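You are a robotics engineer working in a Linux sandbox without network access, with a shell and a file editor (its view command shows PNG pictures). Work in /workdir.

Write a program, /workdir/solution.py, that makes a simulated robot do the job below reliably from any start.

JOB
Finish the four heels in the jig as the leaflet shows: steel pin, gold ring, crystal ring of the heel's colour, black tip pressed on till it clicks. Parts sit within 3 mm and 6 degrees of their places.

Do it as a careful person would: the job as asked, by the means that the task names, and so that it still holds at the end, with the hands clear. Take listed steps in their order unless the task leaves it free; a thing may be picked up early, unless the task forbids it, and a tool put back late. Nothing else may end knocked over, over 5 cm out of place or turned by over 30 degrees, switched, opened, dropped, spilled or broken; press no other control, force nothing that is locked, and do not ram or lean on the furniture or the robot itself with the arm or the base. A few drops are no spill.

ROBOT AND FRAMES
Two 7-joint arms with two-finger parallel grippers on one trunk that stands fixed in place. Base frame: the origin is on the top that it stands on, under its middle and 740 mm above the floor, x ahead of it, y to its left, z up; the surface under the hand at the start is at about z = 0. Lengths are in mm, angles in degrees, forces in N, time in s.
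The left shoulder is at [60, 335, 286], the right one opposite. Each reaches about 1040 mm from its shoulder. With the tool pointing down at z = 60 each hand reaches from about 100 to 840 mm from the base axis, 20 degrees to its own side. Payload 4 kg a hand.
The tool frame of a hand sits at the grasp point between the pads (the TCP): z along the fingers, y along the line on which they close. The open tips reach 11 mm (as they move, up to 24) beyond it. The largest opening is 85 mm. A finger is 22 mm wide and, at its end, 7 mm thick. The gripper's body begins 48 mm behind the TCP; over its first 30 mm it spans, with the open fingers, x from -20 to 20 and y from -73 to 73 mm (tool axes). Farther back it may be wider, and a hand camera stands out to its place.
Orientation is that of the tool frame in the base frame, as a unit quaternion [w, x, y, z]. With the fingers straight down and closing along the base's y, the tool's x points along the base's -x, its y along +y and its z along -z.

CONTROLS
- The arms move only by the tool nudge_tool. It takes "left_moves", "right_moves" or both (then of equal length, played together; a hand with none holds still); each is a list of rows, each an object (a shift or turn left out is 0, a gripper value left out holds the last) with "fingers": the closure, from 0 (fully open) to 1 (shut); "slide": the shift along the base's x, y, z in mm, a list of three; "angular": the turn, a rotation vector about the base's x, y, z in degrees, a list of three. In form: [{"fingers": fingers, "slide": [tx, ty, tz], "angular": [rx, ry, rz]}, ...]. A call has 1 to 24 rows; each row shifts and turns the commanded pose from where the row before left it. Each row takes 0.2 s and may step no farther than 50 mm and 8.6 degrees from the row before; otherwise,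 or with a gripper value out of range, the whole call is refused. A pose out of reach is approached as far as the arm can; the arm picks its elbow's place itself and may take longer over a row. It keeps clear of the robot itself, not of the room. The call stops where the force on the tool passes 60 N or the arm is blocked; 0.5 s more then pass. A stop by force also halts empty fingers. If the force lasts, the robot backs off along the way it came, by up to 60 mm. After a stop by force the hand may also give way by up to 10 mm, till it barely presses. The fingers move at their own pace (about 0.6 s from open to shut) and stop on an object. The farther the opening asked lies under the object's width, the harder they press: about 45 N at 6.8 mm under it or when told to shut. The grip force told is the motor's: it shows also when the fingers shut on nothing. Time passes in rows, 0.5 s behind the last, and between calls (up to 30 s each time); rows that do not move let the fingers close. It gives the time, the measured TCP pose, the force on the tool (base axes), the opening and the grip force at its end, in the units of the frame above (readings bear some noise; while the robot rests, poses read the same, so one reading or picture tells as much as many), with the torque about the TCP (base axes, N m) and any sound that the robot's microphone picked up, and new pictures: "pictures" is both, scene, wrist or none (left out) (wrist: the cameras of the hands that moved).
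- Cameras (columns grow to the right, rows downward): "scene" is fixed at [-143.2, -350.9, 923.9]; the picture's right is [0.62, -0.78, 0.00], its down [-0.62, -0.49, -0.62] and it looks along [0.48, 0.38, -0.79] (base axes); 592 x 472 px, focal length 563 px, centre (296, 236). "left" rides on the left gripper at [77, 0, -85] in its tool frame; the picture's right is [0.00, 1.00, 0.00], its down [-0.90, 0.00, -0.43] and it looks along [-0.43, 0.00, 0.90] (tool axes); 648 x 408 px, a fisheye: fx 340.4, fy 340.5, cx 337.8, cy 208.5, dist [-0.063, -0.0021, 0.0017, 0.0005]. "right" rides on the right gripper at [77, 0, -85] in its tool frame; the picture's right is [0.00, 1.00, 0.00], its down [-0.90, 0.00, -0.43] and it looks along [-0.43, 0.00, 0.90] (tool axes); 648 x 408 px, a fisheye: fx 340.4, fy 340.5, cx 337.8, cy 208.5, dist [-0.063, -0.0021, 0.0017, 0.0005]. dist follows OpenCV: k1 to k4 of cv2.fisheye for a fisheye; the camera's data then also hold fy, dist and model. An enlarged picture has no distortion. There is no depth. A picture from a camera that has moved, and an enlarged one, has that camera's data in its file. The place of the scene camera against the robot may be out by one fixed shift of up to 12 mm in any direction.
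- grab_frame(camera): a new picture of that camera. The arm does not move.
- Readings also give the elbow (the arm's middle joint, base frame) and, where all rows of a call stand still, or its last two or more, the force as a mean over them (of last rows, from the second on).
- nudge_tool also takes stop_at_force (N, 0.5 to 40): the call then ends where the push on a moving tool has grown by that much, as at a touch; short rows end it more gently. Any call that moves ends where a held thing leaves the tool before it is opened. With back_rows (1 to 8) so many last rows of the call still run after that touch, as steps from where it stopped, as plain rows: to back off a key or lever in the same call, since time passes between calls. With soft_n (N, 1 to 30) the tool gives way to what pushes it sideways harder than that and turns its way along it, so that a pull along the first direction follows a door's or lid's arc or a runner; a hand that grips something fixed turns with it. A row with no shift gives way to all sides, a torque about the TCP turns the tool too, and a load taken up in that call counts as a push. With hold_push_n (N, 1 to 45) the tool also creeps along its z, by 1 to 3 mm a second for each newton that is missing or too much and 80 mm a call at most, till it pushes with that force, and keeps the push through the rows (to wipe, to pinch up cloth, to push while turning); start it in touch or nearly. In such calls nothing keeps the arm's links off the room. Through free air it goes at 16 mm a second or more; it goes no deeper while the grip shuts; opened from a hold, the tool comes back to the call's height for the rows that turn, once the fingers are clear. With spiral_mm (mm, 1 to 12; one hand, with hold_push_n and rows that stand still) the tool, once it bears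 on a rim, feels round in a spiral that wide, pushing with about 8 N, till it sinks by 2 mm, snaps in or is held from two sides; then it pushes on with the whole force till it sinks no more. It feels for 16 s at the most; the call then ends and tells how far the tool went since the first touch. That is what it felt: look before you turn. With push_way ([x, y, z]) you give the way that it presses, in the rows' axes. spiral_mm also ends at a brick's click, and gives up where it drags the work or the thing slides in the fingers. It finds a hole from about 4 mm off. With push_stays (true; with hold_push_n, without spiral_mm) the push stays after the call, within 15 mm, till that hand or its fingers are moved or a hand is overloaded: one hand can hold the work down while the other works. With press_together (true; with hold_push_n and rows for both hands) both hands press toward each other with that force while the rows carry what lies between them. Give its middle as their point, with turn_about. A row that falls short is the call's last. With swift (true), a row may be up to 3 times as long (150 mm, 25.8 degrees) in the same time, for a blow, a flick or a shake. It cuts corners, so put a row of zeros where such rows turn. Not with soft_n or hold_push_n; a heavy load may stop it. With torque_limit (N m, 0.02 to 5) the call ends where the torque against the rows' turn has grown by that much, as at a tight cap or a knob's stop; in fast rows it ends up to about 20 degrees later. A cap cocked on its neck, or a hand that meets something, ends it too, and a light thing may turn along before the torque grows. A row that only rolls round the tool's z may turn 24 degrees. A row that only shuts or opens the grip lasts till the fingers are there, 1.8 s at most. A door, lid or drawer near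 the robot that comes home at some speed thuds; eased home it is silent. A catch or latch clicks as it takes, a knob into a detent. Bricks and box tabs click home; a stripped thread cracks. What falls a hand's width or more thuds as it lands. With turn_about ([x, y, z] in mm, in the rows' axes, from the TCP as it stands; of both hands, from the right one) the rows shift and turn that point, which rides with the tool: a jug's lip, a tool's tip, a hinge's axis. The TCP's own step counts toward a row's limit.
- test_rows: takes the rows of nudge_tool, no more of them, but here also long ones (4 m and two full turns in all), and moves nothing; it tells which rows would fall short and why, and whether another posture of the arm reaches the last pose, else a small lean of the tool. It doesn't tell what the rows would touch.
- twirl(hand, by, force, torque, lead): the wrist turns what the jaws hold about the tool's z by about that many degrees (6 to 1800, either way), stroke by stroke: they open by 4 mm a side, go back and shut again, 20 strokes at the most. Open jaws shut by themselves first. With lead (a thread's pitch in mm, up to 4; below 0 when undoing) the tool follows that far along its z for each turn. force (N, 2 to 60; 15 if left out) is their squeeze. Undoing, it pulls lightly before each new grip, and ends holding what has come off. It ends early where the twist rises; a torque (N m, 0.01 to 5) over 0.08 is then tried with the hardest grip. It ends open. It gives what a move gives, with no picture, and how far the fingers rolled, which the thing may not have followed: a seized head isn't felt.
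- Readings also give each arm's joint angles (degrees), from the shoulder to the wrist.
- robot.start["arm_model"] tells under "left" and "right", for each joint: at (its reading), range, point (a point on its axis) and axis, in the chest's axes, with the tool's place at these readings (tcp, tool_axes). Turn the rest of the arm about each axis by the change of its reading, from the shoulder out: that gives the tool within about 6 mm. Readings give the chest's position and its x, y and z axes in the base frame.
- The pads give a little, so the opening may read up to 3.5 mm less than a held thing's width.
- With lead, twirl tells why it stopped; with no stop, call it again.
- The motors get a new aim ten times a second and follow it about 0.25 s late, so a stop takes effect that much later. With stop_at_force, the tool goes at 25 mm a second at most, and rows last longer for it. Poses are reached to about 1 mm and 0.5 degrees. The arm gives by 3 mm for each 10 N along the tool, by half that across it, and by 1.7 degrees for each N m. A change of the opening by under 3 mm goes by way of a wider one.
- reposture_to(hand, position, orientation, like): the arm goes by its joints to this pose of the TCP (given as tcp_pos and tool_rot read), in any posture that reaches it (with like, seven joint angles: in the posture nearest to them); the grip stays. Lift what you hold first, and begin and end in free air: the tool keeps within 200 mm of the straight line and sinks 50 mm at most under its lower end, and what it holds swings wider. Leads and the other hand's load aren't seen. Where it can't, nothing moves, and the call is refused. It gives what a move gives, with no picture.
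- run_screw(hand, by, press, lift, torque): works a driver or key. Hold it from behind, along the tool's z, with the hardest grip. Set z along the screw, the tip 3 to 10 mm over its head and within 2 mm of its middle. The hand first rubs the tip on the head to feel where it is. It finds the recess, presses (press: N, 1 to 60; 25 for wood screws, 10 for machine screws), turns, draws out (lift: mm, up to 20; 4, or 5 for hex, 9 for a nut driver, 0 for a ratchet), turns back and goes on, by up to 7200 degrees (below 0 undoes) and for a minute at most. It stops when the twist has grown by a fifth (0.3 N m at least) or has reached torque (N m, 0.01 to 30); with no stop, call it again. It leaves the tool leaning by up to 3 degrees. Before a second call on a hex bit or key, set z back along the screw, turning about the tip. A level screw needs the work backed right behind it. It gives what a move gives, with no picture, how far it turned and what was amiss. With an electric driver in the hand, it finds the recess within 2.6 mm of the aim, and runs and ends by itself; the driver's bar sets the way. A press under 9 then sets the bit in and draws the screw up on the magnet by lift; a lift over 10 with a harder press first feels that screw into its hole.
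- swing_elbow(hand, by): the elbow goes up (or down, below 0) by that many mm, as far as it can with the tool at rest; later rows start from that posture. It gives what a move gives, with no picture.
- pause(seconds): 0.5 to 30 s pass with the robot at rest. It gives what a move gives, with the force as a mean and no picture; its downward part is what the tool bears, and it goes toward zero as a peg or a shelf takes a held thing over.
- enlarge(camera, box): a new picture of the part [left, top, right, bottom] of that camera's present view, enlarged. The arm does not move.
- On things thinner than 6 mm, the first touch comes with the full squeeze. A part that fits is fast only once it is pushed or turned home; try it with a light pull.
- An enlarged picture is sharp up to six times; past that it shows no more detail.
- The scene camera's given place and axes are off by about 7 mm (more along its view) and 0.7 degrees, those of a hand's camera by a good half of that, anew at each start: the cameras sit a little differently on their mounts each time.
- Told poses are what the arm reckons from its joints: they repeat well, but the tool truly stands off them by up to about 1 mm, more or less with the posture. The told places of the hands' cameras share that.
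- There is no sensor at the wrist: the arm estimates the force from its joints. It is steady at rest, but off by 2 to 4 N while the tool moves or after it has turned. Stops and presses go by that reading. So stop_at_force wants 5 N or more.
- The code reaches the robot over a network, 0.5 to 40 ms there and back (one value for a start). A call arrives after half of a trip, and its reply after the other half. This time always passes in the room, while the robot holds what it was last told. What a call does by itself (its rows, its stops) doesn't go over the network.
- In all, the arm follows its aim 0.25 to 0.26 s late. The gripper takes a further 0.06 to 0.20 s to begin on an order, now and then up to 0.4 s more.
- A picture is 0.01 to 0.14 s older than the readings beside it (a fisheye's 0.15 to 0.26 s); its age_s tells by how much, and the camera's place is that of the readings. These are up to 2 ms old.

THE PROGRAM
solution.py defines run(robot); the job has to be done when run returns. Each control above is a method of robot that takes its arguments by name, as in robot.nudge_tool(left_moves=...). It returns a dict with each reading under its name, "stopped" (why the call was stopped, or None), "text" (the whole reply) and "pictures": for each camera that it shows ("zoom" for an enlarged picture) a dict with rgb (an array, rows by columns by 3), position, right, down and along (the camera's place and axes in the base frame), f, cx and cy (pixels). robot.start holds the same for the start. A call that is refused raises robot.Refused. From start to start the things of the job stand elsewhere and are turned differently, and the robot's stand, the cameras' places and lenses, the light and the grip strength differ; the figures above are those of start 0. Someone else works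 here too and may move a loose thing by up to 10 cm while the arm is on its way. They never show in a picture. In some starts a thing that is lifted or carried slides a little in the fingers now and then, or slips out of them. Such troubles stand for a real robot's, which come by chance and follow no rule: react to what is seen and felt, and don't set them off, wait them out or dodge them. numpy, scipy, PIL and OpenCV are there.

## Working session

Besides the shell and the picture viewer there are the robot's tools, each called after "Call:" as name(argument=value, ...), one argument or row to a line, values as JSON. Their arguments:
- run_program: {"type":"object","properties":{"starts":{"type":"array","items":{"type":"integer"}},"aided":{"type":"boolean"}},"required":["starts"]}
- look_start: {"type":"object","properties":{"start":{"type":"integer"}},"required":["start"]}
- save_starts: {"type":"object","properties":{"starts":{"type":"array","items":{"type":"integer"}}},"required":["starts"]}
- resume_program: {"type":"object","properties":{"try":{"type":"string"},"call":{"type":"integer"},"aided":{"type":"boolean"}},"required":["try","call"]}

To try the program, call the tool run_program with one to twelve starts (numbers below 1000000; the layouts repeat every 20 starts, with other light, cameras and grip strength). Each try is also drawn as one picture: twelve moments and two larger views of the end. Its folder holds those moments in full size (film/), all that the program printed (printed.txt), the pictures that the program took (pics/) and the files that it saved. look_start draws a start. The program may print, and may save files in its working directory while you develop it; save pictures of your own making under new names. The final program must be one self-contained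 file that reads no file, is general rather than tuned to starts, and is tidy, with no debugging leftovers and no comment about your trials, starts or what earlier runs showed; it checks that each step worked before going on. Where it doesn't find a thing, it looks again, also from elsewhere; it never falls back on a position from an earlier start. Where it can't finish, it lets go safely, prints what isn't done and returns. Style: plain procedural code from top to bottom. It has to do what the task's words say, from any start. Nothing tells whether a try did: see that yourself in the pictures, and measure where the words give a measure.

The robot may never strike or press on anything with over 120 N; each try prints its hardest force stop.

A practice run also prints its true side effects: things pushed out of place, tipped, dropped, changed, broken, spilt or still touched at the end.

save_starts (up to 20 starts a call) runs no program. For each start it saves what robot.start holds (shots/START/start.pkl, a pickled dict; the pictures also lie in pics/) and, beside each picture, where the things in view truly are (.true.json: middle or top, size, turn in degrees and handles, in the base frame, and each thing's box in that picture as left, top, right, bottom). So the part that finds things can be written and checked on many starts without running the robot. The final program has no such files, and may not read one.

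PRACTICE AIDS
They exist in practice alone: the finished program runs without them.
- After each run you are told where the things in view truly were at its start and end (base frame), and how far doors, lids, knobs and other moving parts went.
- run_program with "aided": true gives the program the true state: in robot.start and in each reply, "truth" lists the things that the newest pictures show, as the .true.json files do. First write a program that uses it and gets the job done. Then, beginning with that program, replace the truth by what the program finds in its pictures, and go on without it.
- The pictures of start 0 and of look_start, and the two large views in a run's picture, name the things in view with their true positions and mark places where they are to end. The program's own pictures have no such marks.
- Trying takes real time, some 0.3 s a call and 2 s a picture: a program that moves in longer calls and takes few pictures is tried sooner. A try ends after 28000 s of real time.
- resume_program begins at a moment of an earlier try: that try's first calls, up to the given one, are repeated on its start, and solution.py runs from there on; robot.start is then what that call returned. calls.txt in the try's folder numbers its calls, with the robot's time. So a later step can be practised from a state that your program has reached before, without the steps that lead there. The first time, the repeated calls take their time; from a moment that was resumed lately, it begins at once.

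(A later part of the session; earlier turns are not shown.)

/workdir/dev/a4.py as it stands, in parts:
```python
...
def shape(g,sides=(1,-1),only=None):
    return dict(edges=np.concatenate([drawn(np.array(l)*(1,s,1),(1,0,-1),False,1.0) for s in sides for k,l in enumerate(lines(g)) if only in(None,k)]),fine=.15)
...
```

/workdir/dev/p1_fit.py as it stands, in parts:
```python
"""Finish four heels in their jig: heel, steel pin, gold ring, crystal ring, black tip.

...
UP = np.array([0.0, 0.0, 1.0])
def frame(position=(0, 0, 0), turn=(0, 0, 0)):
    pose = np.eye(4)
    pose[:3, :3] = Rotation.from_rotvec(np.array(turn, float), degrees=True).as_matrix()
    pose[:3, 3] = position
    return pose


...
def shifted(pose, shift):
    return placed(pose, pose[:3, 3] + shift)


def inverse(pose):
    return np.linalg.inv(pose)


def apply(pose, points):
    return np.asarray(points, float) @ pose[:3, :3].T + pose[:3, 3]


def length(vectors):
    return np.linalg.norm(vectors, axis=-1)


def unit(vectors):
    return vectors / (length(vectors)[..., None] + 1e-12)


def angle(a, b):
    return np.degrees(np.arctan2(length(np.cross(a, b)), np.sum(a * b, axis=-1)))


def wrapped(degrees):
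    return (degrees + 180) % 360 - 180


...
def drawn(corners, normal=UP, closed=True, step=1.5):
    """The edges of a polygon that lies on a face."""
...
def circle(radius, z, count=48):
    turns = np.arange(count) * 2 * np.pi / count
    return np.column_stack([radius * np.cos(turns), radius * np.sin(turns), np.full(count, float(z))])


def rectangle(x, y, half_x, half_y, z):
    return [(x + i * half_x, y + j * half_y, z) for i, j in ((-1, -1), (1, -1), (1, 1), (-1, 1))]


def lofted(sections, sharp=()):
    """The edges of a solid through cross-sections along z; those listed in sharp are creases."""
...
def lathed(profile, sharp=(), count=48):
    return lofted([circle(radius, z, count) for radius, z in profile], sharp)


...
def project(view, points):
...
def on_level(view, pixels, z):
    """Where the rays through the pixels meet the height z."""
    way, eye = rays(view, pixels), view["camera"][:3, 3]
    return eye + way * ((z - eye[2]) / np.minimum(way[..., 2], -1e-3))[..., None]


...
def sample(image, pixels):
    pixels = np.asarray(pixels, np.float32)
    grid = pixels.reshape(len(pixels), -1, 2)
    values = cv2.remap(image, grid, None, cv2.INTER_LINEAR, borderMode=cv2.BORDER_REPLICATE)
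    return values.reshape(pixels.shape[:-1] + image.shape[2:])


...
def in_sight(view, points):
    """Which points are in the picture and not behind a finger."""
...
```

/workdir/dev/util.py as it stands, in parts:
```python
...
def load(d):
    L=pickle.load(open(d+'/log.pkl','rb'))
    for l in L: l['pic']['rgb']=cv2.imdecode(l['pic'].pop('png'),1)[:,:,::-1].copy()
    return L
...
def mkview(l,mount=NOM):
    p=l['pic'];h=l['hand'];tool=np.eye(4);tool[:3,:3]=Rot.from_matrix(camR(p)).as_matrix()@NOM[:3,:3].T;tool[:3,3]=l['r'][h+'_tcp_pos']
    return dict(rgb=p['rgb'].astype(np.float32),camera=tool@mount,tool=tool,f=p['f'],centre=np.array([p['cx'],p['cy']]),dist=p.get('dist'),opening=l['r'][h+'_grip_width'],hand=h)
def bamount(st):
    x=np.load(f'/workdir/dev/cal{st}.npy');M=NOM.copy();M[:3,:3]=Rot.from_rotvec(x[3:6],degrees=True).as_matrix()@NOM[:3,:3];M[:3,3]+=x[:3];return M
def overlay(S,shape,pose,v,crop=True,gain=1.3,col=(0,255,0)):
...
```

View /workdir/pics/m1.png

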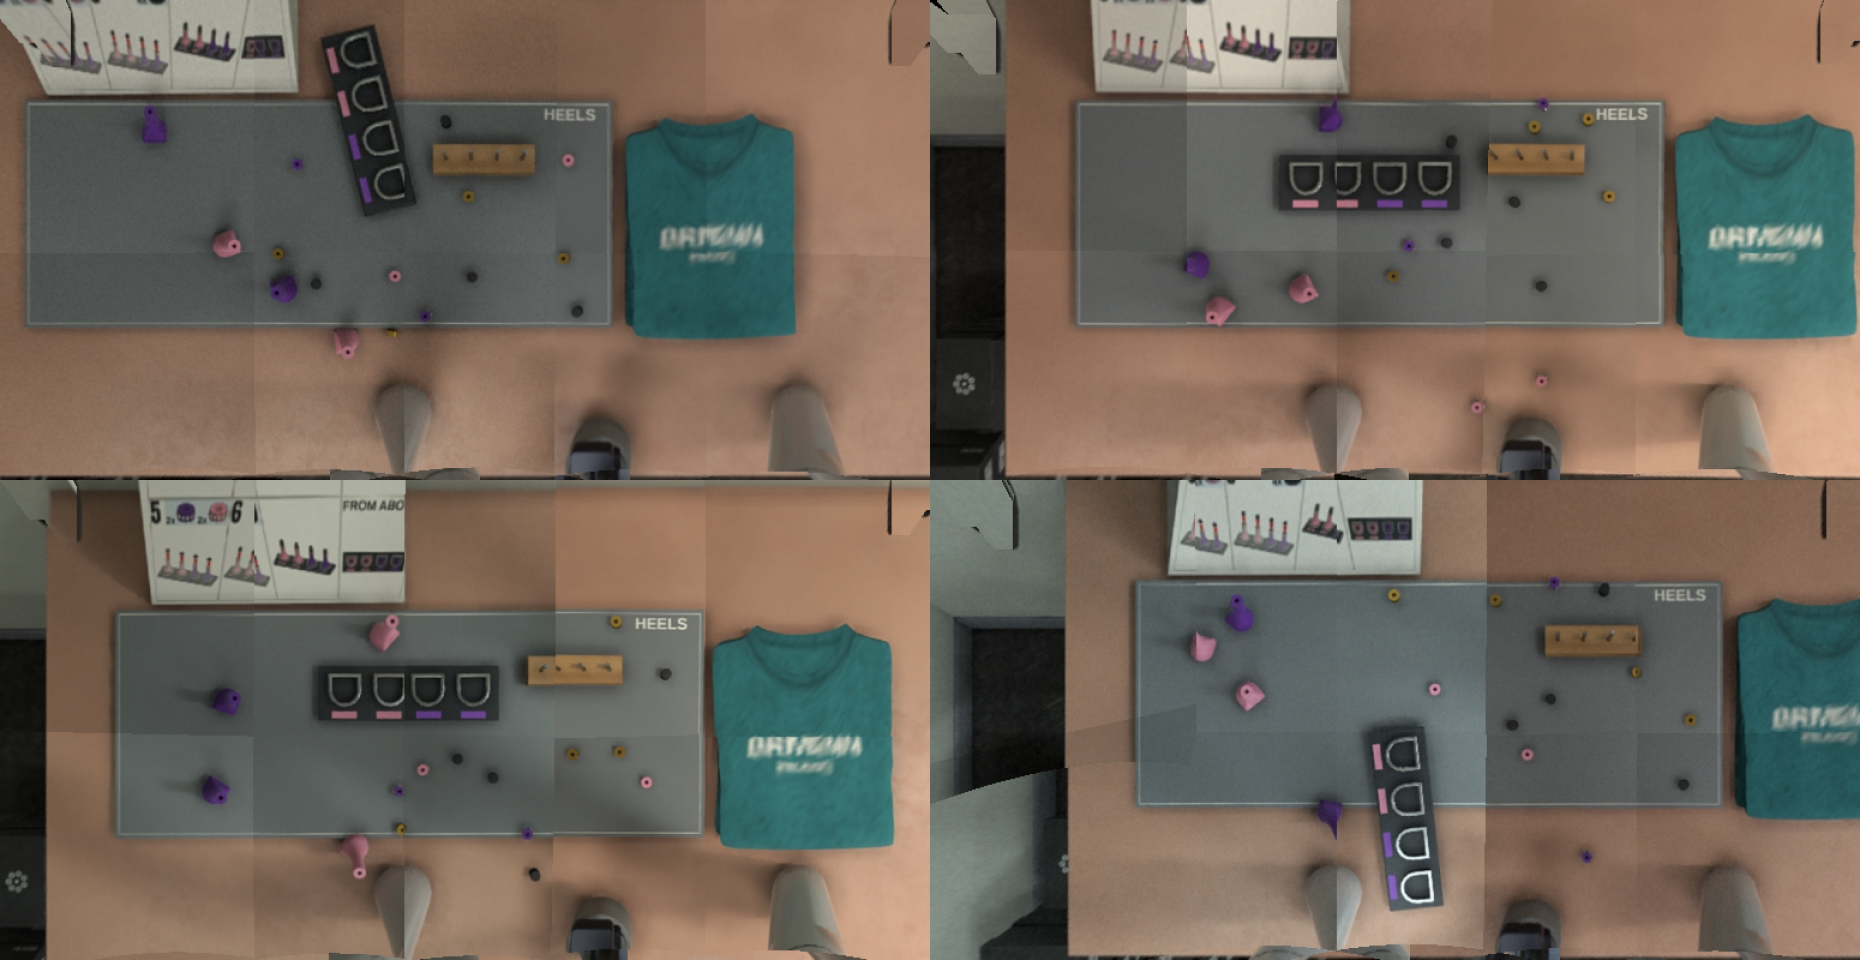

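```bash
cd /workdir/dev
cat > p1_shapes.py <<'EOF'
def flare(z):
    """How far a heel's cross-section at height z has gone from its round stem to its D."""
    return np.clip(1 - (z - 7.5) / 37, 0, 1) ** 2


def heel_shape(lowest):
    """A heel from the height lowest up; its origin is under the bore, its flat side toward +y."""
    arc = [(20.1 * np.cos(a), 20.1 * np.sin(a) - 2) for a in np.linspace(np.pi, 2 * np.pi, 25)]
    side = [(20.1, y) for y in np.linspace(-2, 15.7, 7)[1:]]
    flat = [(x, 18.2) for x in np.linspace(18, -18, 13)]
    foot = np.array(arc + side + flat + [(-x, y) for x, y in side[::-1]])
    stem = 8.8 * unit(foot)
    heights = [z for z in [0, *np.linspace(2.5, 65, 26)] if z >= lowest]
    sections = [np.column_stack([stem + (foot - stem) * (flare(z) if z else 0.94), np.full(len(foot), z)])
                for z in heights]

    def inside(points):
        z = points[..., 2]
        return (z > 0) & (z < 64.7) & (length(points[..., :2]) < 8.3 + 9 * flare(z))

    edges = lofted(sections, [-1])[len(foot) if lowest else 0:]
    return {"edges": np.concatenate([edges, drawn(circle(3.35, 65, 24))]), "inside": inside, "fine": 0.4}


def ring_shape(radius):
    body = lathed([(radius, z) for z in np.linspace(0, 8, 5)], (0, 4))
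    bores = [drawn(circle(3.42, 8, 24)), drawn(circle(3.42, 0, 24), -UP)]
    return {"edges": np.concatenate([body, *bores]), "fine": 0.22}


def tip_shape():
    wall = [(8.8, z) for z in np.linspace(0, 10.7, 7)]
    rounding = [(7.5 + 1.3 * np.cos(a), 10.7 + 1.3 * np.sin(a)) for a in np.radians([30, 60, 90])]
    return {"edges": lathed(wall + rounding), "fine": 0.3}


def pin_shape(lowest):
    """A pin from the height lowest up."""
    end = [(2.1, 0), (2.7, 0.55), (3, 1.5)]
    profile = end + [(3, z) for z in np.linspace(3.5, 43.5, 21)] + [(r, 47 - z) for r, z in end[::-1]]
    edges = lathed([(r, z) for r, z in profile if z >= lowest], (0, -1), 24)
    return {"edges": edges[24 if lowest else 0:], "fine": 0.22}


def jig_shape():
    """The labels and the pockets' rims; the origin is on top of the plate, in its middle."""
    edges = []
    for x in POCKETS:
        edges.append(drawn(rectangle(x, LABEL_Y, 20.05, 5.55, 0.3), step=2.5))
        for radius in (21.2, 25.5):
            arc = [(x + radius * np.cos(a), 4 + radius * np.sin(a), 7.6) for a in np.linspace(np.pi, 2 * np.pi, 9)]
            edges.append(drawn(arc + [(x + radius, 4 + radius, 7.6), (x - radius, 4 + radius, 7.6)], step=4))
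    return {"edges": np.concatenate(edges), "fine": 0.6}


def pad_shape(sides):
    """The straight edges of the wide open finger pads, in the tool frame."""
    lines = np.array([[(-11, 42.65, -25), (-11, 42.65, 5)], [(11, 44.07, -25), (11, 44.07, 5)],
                      [(11, 49.2, -25), (11, 49.2, -4)], [(-5, 42.65, 10.85), (5, 42.65, 10.85)],
                      [(11, 44, -26.65), (11, 49, -26.65)], [(-11, 43, -26.6), (-11, 45.5, -26.6)],
                      [(10.3, 43.5, 8.5), (10.3, 49, 8.5)]])
    edges = [drawn(line * (1, side, 1), (1, 0, -1), False, 1) for side in sides for line in lines]
    return {"edges": np.concatenate(edges), "fine": 0.15}


POCKETS = (-108, -36, 36, 108)
LABEL_Y = -35
MAT_TOP = 9
JIG = jig_shape()
HEEL_STEM = heel_shape(36)
PIN_IN_BLOCK = pin_shape(20)
PIN_IN_HEEL = pin_shape(27)
PIN_HEAD = pin_shape(41)

# A part's origin is at the foot of its axis. grip: the height at which it is held; depth: how far
# the finger tips go past that; rest: its height over the heel's foot; travel: how far it slides on.
HEEL = {"shape": heel_shape(0), "height": 65, "radius": 24, "width": 17.6,
        "grip": 54, "depth": 12, "rest": 0, "travel": 8}
PIN = {"shape": pin_shape(0), "height": 47, "radius": 3, "width": 6,
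       "grip": 39, "depth": 8, "rest": 40.5, "travel": 24.5}
GOLD = {"shape": ring_shape(9.2), "height": 8, "radius": 9.2, "width": 18.4,
        "grip": 4, "depth": 3, "rest": 65, "travel": 22.5}
CRYSTAL = {"shape": ring_shape(8.8), "height": 8, "radius": 9.8, "width": 19.6,
           "grip": 4, "depth": 3, "rest": 73, "travel": 14.5}
TIP = {"shape": tip_shape(), "height": 12, "radius": 8.8, "width": 17.6,
       "grip": 7, "depth": 5, "rest": 81, "travel": 6.5}
PARTS = {"pink heel": HEEL, "purple heel": HEEL, "steel pin": PIN, "gold ring": GOLD,
         "pink crystal ring": CRYSTAL, "purple crystal ring": CRYSTAL, "black tip": TIP}
STEPS = ("{} heel", "steel pin", "gold ring", "{} crystal ring", "black tip")


def colour_of(name):
    return name.split()[0]


def middle_of(name, pose):
    return apply(pose, UP * PARTS[name]["height"] / 2)


def upended(name, pose):
    return pose @ frame(UP * PARTS[name]["height"], (0, 180, 0))

EOF
cat > p2_see.py <<'EOF'

# ---------------------------------------------------------------- what lies on the table

WORLD = {}


def grey_of(views):
    """The colour that the grey mat has in one camera's pictures."""
    pixels = np.concatenate([view["rgb"][:260:2, 60:-60:2] for view in views])
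    hsv = cv2.cvtColor(pixels / 255, cv2.COLOR_RGB2HSV)
    grey = np.median(pixels[(hsv[..., 1] <= max(0.2, np.percentile(hsv[..., 1], 15))) & (hsv[..., 2] > 0.15)], axis=0)
    return grey / grey.mean()


def colours(view):
    """Masks of the colours that matter, and the brightness."""
    if "colours" not in view:
        balanced = cv2.GaussianBlur(view["rgb"], (0, 0), 0.8) / (255 * view["grey"]).astype(np.float32)
        hue, strength, bright = cv2.split(cv2.cvtColor(balanced, cv2.COLOR_RGB2HSV))
        usual = np.percentile(bright[::4, ::4], 60)
        tinted = strength * bright > 0.05
        view["colours"] = {
            "pink": ((hue > 318) | (hue < 3)) & (strength > 0.17) & tinted,
            "purple": (hue > 250) & (hue < 300) & (strength > 0.25) & tinted,
            "gold": (hue > 32) & (hue < 65) & (strength > np.interp(hue, [38, 48], [0.48, 0.25])) & tinted,
            "wood": (hue > 26) & (hue < 42) & (strength > 0.38) & tinted,
            "cloth": (hue > 160) & (hue < 200) & (strength > 0.35) & tinted,
            "grey": (strength < 0.17) & (bright > 0.5 * usual),
            "black": (bright < 0.6 * usual) & ~(tinted & (strength > 0.3)),
            "steel": np.ones(hue.shape, bool),
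            "bright": bright}
    return view["colours"]


def top_maps(views, z, names, cell=3.0):
    """Colour masks laid out on the height z, each cell from the nearest view; also the cells' places."""
    x, y = np.meshgrid(np.arange(-60, 810, cell), np.arange(-690, 1200, cell))
    points = np.dstack([x, y, np.full(x.shape, z)])
    nearest = np.full(x.shape, 520.0)
    maps = {name: np.zeros(x.shape, np.float32) for name in names}
    for view in views:
        away = length(points[..., :2] - view["camera"][:2, 3])
        seen = cv2.resize(in_sight(view, points[2::5, 2::5]).astype(np.float32), x.shape[::-1]) > 0.99
        better = seen & (away < nearest)
        nearest[better] = away[better]
        pixels = project(view, points)
        for name in names:
            maps[name][better] = sample(colours(view)[name].astype(np.float32), pixels)[better]
    return maps, points


def disc(size):
    size = 2 * int(size / 2) + 1
    return cv2.getStructuringElement(cv2.MORPH_ELLIPSE, (size, size))


def patches(mask, points, closing, opening):
    """Rectangles around the patches of a top map, largest first: (pose with x along it, half sizes)."""
    mask = cv2.morphologyEx((mask > 0.5).astype(np.uint8), cv2.MORPH_CLOSE, disc(closing))
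    mask = cv2.morphologyEx(mask, cv2.MORPH_OPEN, disc(opening))
    contours, _ = cv2.findContours(mask, cv2.RETR_EXTERNAL, cv2.CHAIN_APPROX_NONE)
    found = []
    for contour in sorted(contours, key=cv2.contourArea, reverse=True):
        border = points[contour[:, 0, 1], contour[:, 0, 0], :2].astype(np.float32)
        (x, y), size, turn = cv2.minAreaRect(border)
        turn = (turn + (90 if size[1] > size[0] else 0)) % 180 - 180
        found.append((frame((x, y, 0), UP * turn), np.array([max(size), min(size)]) / 2 + 1.5))
    return found


def spot_furniture(views):
    """Note the mat, the leaflet behind it and the cloth beside it."""
    maps, points = top_maps(views, MAT_TOP, ("grey", "cloth"))
    mats = [(pose, half) for pose, half in patches(maps["grey"], points, 1, 7)
            if half[0] > 300 and 120 < half[1] < 260 and 200 < pose[0, 3] < 600]
    if not mats:
        return
    mat, half = WORLD["mat"] = mats[0]
    behind = apply(inverse(mat), points)
    paper = maps["grey"] * (abs(behind[..., 1] - half[1] - 32) < 14) * (abs(behind[..., 0]) < half[0] + 60)
    sheets = [sheet for sheet in patches(paper, points, 5, 5) if sheet[1][0] > 100]
    along, span = (apply(inverse(mat), sheets[0][0][:3, 3])[0], sheets[0][1][0]) if sheets else (0, half[0])
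    WORLD["leaflet"] = mat @ frame((along, half[1] + 16, 0), (-18, 0, 0)) @ frame((0, 0, 150)), span + 8
    WORLD["cloths"] = [cloth for cloth in patches(maps["cloth"], points, 9, 9) if cloth[1][1] > 25]


def spot_jig(views):
    """The jig's rough pose, from its row of labels on a black plate, or None."""
    maps, points = top_maps(views, MAT_TOP + 12, ("pink", "purple", "black"))
    label = maps["pink"] + maps["purple"]
    x, y = np.meshgrid(np.arange(-54, 55) * 3.0, np.arange(-54, 55) * 3.0)
    best, pose = 0.0, None
    for turn in range(0, 360, 3):
        u, v, _ = np.moveaxis(apply(frame(turn=-UP * turn), np.dstack([x, y, 0 * x])), -1, 0)
        beside = np.min([abs(u - pocket) for pocket in POCKETS], axis=0)
        labels = (beside < 20) & (abs(v - LABEL_Y) < 5.5)
        plate = (abs(u) < 150) & (abs(v) < 45) & ~labels & ~((beside < 26) & (abs(v - 4) < 26))
        shares = [cv2.matchTemplate(image, (mask / mask.sum()).astype(np.float32), cv2.TM_CCORR)
                  for image, mask in ((label, labels), (maps["black"], plate))]
        _, score, _, (column, row) = cv2.minMaxLoc(shares[0] * shares[1])
        if score > best:
            best, pose = score, frame(points[row + 54, column + 54], UP * turn)
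    return pose if best > 0.25 else None


def spot_block(views):
    """The pose of the wooden block that holds the pins, or None."""
    maps, points = top_maps(views, MAT_TOP + 16, ("wood",))
    blocks = [pose for pose, half in patches(maps["wood"], points, 5, 9) if 68 < half[0] < 98 and half[1] < 38]
    return shifted(blocks[0], UP * MAT_TOP) if blocks else None


def paint(mask, view, points):
    """Mark the convex region of the picture that the points span."""
    if (apply(inverse(view["camera"]), points)[:, 2] > 10).all():
        cv2.fillConvexPoly(mask, cv2.convexHull(np.round(project(view, points)).astype(np.int32)), 1)


def explained(view):
    """A mask of what is no loose part: the leaflet, the labels and the heels in the jig."""
    mask = np.zeros(view["rgb"].shape[:2], np.uint8)
    leaflet, span = WORLD["leaflet"]
    for x in np.linspace(-span, span, 9)[:-1]:
        paint(mask, view, apply(leaflet, [(x + i * span / 4, 0, z) for i in (0, 1) for z in (-142, -50, 50, 170)]))
    for place, x in enumerate(POCKETS):
        paint(mask, view, apply(WORLD["jig"], rectangle(x, LABEL_Y, 23, 8.5, 0)))
        if WORLD["done"][place]:
            for low, high in (((27, 0), (27, 9)), ((27, 9), (13, 36)), ((13, 36), (13, stack_height(place) + 2))):
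                paint(mask, view, apply(seat_of(place), np.vstack([circle(*low, 12), circle(*high, 12)])))
    return mask > 0


def blobs(view, mask, z):
    """The patches of a mask, laid out on the height z: middle, length, breadth and area."""
    contours, _ = cv2.findContours(mask.astype(np.uint8), cv2.RETR_EXTERNAL, cv2.CHAIN_APPROX_NONE)
    found = []
    for contour in contours:
        if len(contour) > 10:
            border = on_level(view, contour[:, 0], z)[:, :2].astype(np.float32)
            (x, y), size, _ = cv2.minAreaRect(border)
            found.append((np.array([x, y, z]), max(size), min(size), cv2.contourArea(border)))
    return found


def well_seen(view, point):
    """Whether the point and its surroundings show, and not at too flat an angle."""
    steep = angle(view["camera"][:3, 3] - point, UP) < 48
    return steep and in_sight(view, point + circle(14, 0, 6)).all()


def spot_in_view(view):
    """What may be loose parts in one picture: (name, middle, how likely)."""
    masks, free = colours(view), ~explained(view)
    scale = view["f"] / view["camera"][2, 3]
    found = []
    for colour in ("pink", "purple"):
        mask = cv2.morphologyEx((masks[colour] & free).astype(np.uint8), cv2.MORPH_OPEN, disc(3))
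        for at, long, broad, area in blobs(view, mask, 30):
            if 600 < area < 4500 and long < 125:
                found.append((colour + " heel", at, 1.0))
        for at, long, broad, area in blobs(view, mask, 14):
            if 60 < area < 520 and long < 34:
                found.append((colour + " crystal ring", at, 1.0 if area > 130 else 0.4))
    for at, long, broad, area in blobs(view, masks["gold"] & free, 13):
        if 40 < area < 560 and 12 < long < 34:
            on_block = "block" in WORLD and (abs(apply(inverse(WORLD["block"]), at)[:2]) < (88, 30)).all()
            found.append(("gold ring", at, 0.1 if on_block else 1.0 if area > 110 else 0.4))
    around = cv2.morphologyEx(masks["bright"], cv2.MORPH_CLOSE, disc(30 * scale))
    for darker, weight in ((0.68, 1.0), (0.85, 0.15)):
        mask = masks["black"] & free & (masks["bright"] < darker * around)
        mask = cv2.morphologyEx(mask.astype(np.uint8), cv2.MORPH_OPEN, disc(7 * scale))
        for at, long, broad, area in blobs(view, mask, 14):
            if 130 < area < 620 and long < 36 and broad > 9:
                on_jig = (abs(apply(inverse(WORLD["jig"]), at)[:2]) < (150, 45)).all()
                found.append(("black tip", at, weight * (0.1 if on_jig else 1)))
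    plain = cv2.medianBlur(view["rgb"].astype(np.uint8), len(disc(24 * scale))).astype(np.float32)
    odd = length(np.log((cv2.GaussianBlur(view["rgb"], (0, 0), 0.7) + 15) / (plain + 15))) > 0.17
    odd = cv2.morphologyEx((odd & free).astype(np.uint8), cv2.MORPH_CLOSE, disc(4 * scale))
    for at, long, broad, area in blobs(view, cv2.morphologyEx(odd, cv2.MORPH_OPEN, disc(4 * scale)), 12):
        if 30 < long < 60 and broad < 16:
            found.append(("steel pin", at, 1.0 if 40 < long < 54 else 0.3))
    mat, half = WORLD["mat"]
    return [(name, at, weight) for name, at, weight in found if well_seen(view, at) and at[0] > 0
            and (abs(apply(inverse(mat), at)[:2]) < half + (115, 195)).all()]


def spot_parts(views):
    """Bring the list of loose parts up to date for all that these views show."""
    groups = []
    for number, view in enumerate(views):
        for name, at, weight in spot_in_view(view):
            sighting = (number, at, weight, unit(view["camera"][:3, 3] - at)[2] ** 8)
            same = [group for other, group in groups
                    if other == name and length(group[0][1] - at) < PARTS[name]["radius"] + 9]
            if same:
                same[0].append(sighting)
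            else:
                groups.append((name, [sighting]))
    fresh = []
    for name, group in groups:
        at = np.average([s[1] for s in group], axis=0, weights=[s[2] * s[3] for s in group])
        votes = [max([s[2] for s in group if s[0] == number], default=0) for number in range(len(views))]
        chances = sum(vote > 0 or well_seen(view, at) for vote, view in zip(votes, views))
        fresh.append({"name": name, "at": at, "likely": sum(votes) / (chances + 0.2)})
    kept = [old for old in WORLD["loose"] if not any(well_seen(view, old["at"]) for view in views)
            and not any(new["name"] == old["name"] and length(new["at"] - old["at"]) < 25 for new in fresh)]
    WORLD["loose"] = kept + fresh


def seat_of(place):
    """The pose of the heel in a pocket."""
    return WORLD["jig"] @ WORLD["seats"][place]


def part_for(place, step):
    return STEPS[step].format(WORLD["labels"][place])


def stack_height(place):
    parts = [PARTS[part_for(place, step)] for step in range(WORLD["done"][place])]
    return max([part["rest"] + part["height"] for part in parts], default=0)

EOF
cat > build.py <<'EOF'
import sys,os
D='/workdir/dev/'
R=lambda n:open(D+n).read() if os.path.exists(D+n) else ''
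src=R('p1_fit.py').replace('#SHAPES\n',R('p1_shapes.py'))+R('p2_see.py')+R('p3_move.py')+R('p4_task.py')
open(D+'sol.py','w').write(src)
if len(sys.argv)>1:
    open('/workdir/solution.py','w').write(src+''.join(R(n) for n in sys.argv[1:] if n!='final'))
EOF
cat > a9.py <<'EOF'
from util import *
import sol as S, time,sys
from sol import *
ST=[0,1,2,4,5,9,10,11,14,15,18,19]
def survey_(st):
    MT=pickle.load(open(f'mount{st}.pkl','rb'));L=[l for l in load(f'../runs/007_start{st}') if l['name']=='survey']
    V=[mkview(l,MT[l['hand']]) for l in L]
    for h in('left','right'):
        g=grey_of([v for v in V if v['hand']==h])
        for v in V:
            if v['hand']==h: v['grey']=g
    return V,L[0]['truth']
yaw=lambda p:round(np.degrees(np.arctan2(p[1,0],p[0,0])),1)
if __name__=='__main__':
  for st in ST:
    V,T=survey_(st);t0=time.time()
    WORLD.clear();WORLD.update(loose=[],done=[0]*4)
    spot_furniture(V);WORLD['jig']=J=spot_jig(V);WORLD['block']=B=spot_block(V);spot_parts(V)
    pins=np.mean([t['centre'] for t in T if 'steel' in t['name']],0)
    print(st,'%.1fs'%(time.time()-t0),'mat',WORLD['mat'][0][:2,3],yaw(WORLD['mat'][0]),WORLD['mat'][1],'leaf',WORLD['leaflet'][0][1,3].round(),WORLD['leaflet'][1].round(),len(WORLD['cloths']),'jig',J[:2,3]-T[0]['centre'][:2],wrapped(yaw(J)-T[0]['yaw']),'block',B[:2,3]-pins[:2],yaw(B))
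    out=[]
    for n in PARTS:
        c=sorted([l for l in WORLD['loose'] if l['name']==n],key=lambda l:-l['likely'])
        e=max([min([length(l['at'][:2]-t['centre'][:2]) for l in c],default=999) for t in T if t['name']==n],default=0)
        out.append(n[:3]+n[-4:]+' '+','.join('%d'%(l['likely']*10) for l in c[:7])+' e%d'%e)
    print('    ',' | '.join(out))
EOF
python3 build.py; python3 a9.py
```

```text
0 3.6s mat [394.01  68.99] -89.8 [491.14 191.24] leaf 302.0 224.0 1 jig [-1. -1.] 0.0 block [-1.5  2.5] -90.0
     pinheel 9,9 e3 | purheel 9,5 e3 | ste pin 4,3,3,3,3,2,1 e0 | golring 8,7,6,3 e1 | pinring 9,7 e2 | purring 9,8 e0 | bla tip 9,9,9,6,3,2,0 e0
1 3.5s mat [396.  469.5] -90.0 [489.  190.5] leaf 722.0 224.0 1 jig [1. 1.] 1.0 block [ 0. -0.] -90.0
     pinheel 9,7 e3 | purheel 9,9 e0 | ste pin 4,4,3,3,3,2,1 e0 | golring 9,9,9,5 e0 | pinring 9,9 e0 | purring 9,9 e0 | bla tip 9,9,9,9,2,1,0 e0
2 3.8s mat [396.  268.5] -90.0 [492.  190.5] leaf 514.0 221.0 1 jig [-1.  0.] 0.0 block [ 0. -1.] -90.0
     pinheel 9,9 e2 | purheel 9,9 e2 | ste pin 3,3,3,3,2,2,1 e0 | golring 9,9,9,5 e2 | pinring 9,9 e6 | purring 9,8 e1 | bla tip 9,9,9,9,3,3,2 e0
4 3.3s mat [345. 318.] -90.0 [490.5 190.5] leaf 538.0 221.0 1 jig [-2. -2.] 0.0 block [0.5 0. ] -90.0
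     pinheel 9,9 e4 | purheel 9,5 e2 | ste pin 4,3,2,1,1,1,1 e0 | golring 9,9,7,6 e2 | pinring 9,6 e2 | purring 9,6 e1 | bla tip 9,9,9,7,5,4,3 e0
5 4.8s mat [394.36 268.1 ] -90.3 [491.39 191.69] leaf 489.0 220.0 1 jig [ 1. -2.] 1.0 block [-1.5  0.5] -90.0
     pinheel 9,9 e2 | purheel 9,9 e2 | ste pin 4,3,3,3,2,1,1 e0 | golring 9,9,9,9 e2 | pinring 9,9 e1 | purring 9,6 e1 | bla tip 9,9,9,9,4,4,3 e0
9 4.0s mat [396.  268.5] -90.0 [492.  190.5] leaf 486.0 220.0 1 jig [0. 0.] -1.0 block [-1.5  0.5] -90.0
     pinheel 9,9 e1 | purheel 9,9 e3 | ste pin 4,4,3,3,3,3,3 e0 | golring 9,9,9,9 e1 | pinring 9,9 e1 | purring 9,9 e1 | bla tip 9,9,9,6,2,2,1 e0
10 3.5s mat [394.5 168. ] -90.0 [490.5 192. ] leaf 388.0 218.0 1 jig [-1. -2.] 0.0 block [-1.5 -3. ] -90.0
     pinheel 9,9 e2 | purheel 9,9 e2 | ste pin 3,3,3,1,1,1,1 e0 | golring 9,9,8,6 e2 | pinring 9,9 e2 | purring 6,5 e1 | bla tip 9,7,7,6,3,2,1 e0
11 3.5s mat [395.05 167.84] -89.8 [493.85 191.13] leaf 390.0 220.0 1 jig [-1. -2.] 0.0 block [ 1.5 -6. ] -90.0
     pinheel 9,9 e7 | purheel 9,9 e3 | ste pin 6,4,4,3,3,2,2 e0 | golring 9,9,9,6 e3 | pinring 9,9 e1 | purring 9,8 e1 | bla tip 9,9,9,9,2,2,2 e0
14 3.8s mat [393. 168.] -90.0 [490.5 190.5] leaf 380.0 218.0 1 jig [-2.  0.] 0.0 block [-1.5  0. ] -90.0
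     pinheel 9,9 e1 | purheel 9,9 e1 | ste pin 4,3,3,3,2,2,2 e0 | golring 9,9,9,7 e1 | pinring 9,9 e0 | purring 9,4 e0 | bla tip 9,9,9,9,6,5,2 e0
15 3.5s mat [394.5  69. ] -90.0 [490.5 192. ] leaf 291.0 220.0 1 jig [-1. -2.] 1.0 block [-1.5  1. ] -90.0
     pinheel 9,7 e2 | purheel 9,9 e0 | ste pin 3,2,1,1,1,0,0 e0 | golring 9,9,9,8 e1 | pinring 9,9 e1 | purring 9,7 e1 | bla tip 9,9,9,7,5,3,3 e0
18 3.6s mat [394.47 168.07] -90.3 [491.33 191.41] leaf 394.0 218.0 1 jig [-1.  0.] 0.0 block [-3. -3.] -90.0
     pinheel 9,9 e1 | purheel 9,9 e1 | ste pin 4,3,3,3,3,2,1 e0 | golring 9,9,9,7 e1 | pinring 9,8 e1 | purring 9,9 e1 | bla tip 9,9,9,9,5,3,2 e0
19 3.3s mat [394.72 368.99] -90.2 [491.14 190.93] leaf 564.0 222.0 1 jig [-1. -1.] 0.0 block [-1.5 -0.5] -90.0
     pinheel 9,7 e3 | purheel 9,9 e1 | ste pin 3,3,2,2,2,1,1 e0 | golring 9,9,9,8 e1 | pinring 9,8 e1 | purring 9,9 e1 | bla tip 9,9,9,9,2,0,0 e0
```

```bash
cd /workdir; ls; ls dev; wc -l dev/p*.py; cat dev/build.py
```

```text
dev
pics
runs
shots
solution.py
start0
a1.py
a2.py
a3.py
a4.py
a5.py
a6.py
a7.py
a8.py
a9.py
base0.py
build.py
cal0.npy
cal10.npy
cal11.npy
heelc.pkl
mount0.pkl
mount1.pkl
mount10.pkl
mount11.pkl
mount14.pkl
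mount15.pkl
mount18.pkl
mount19.pkl
mount2.pkl
mount4.pkl
mount5.pkl
mount9.pkl
p1_fit.py
p1_shapes.py
p2_see.py
sol.py
util.py
  323 dev/p1_fit.py
  102 dev/p1_shapes.py
  222 dev/p2_see.py
  647 total
import sys,os
D='/workdir/dev/'
R=lambda n:open(D+n).read() if os.path.exists(D+n) else ''
src=R('p1_fit.py').replace('#SHAPES\n',R('p1_shapes.py'))+R('p2_see.py')+R('p3_move.py')+R('p4_task.py')
open(D+'sol.py','w').write(src)
if len(sys.argv)>1:
    open('/workdir/solution.py','w').write(src+''.join(R(n) for n in sys.argv[1:] if n!='final'))
```

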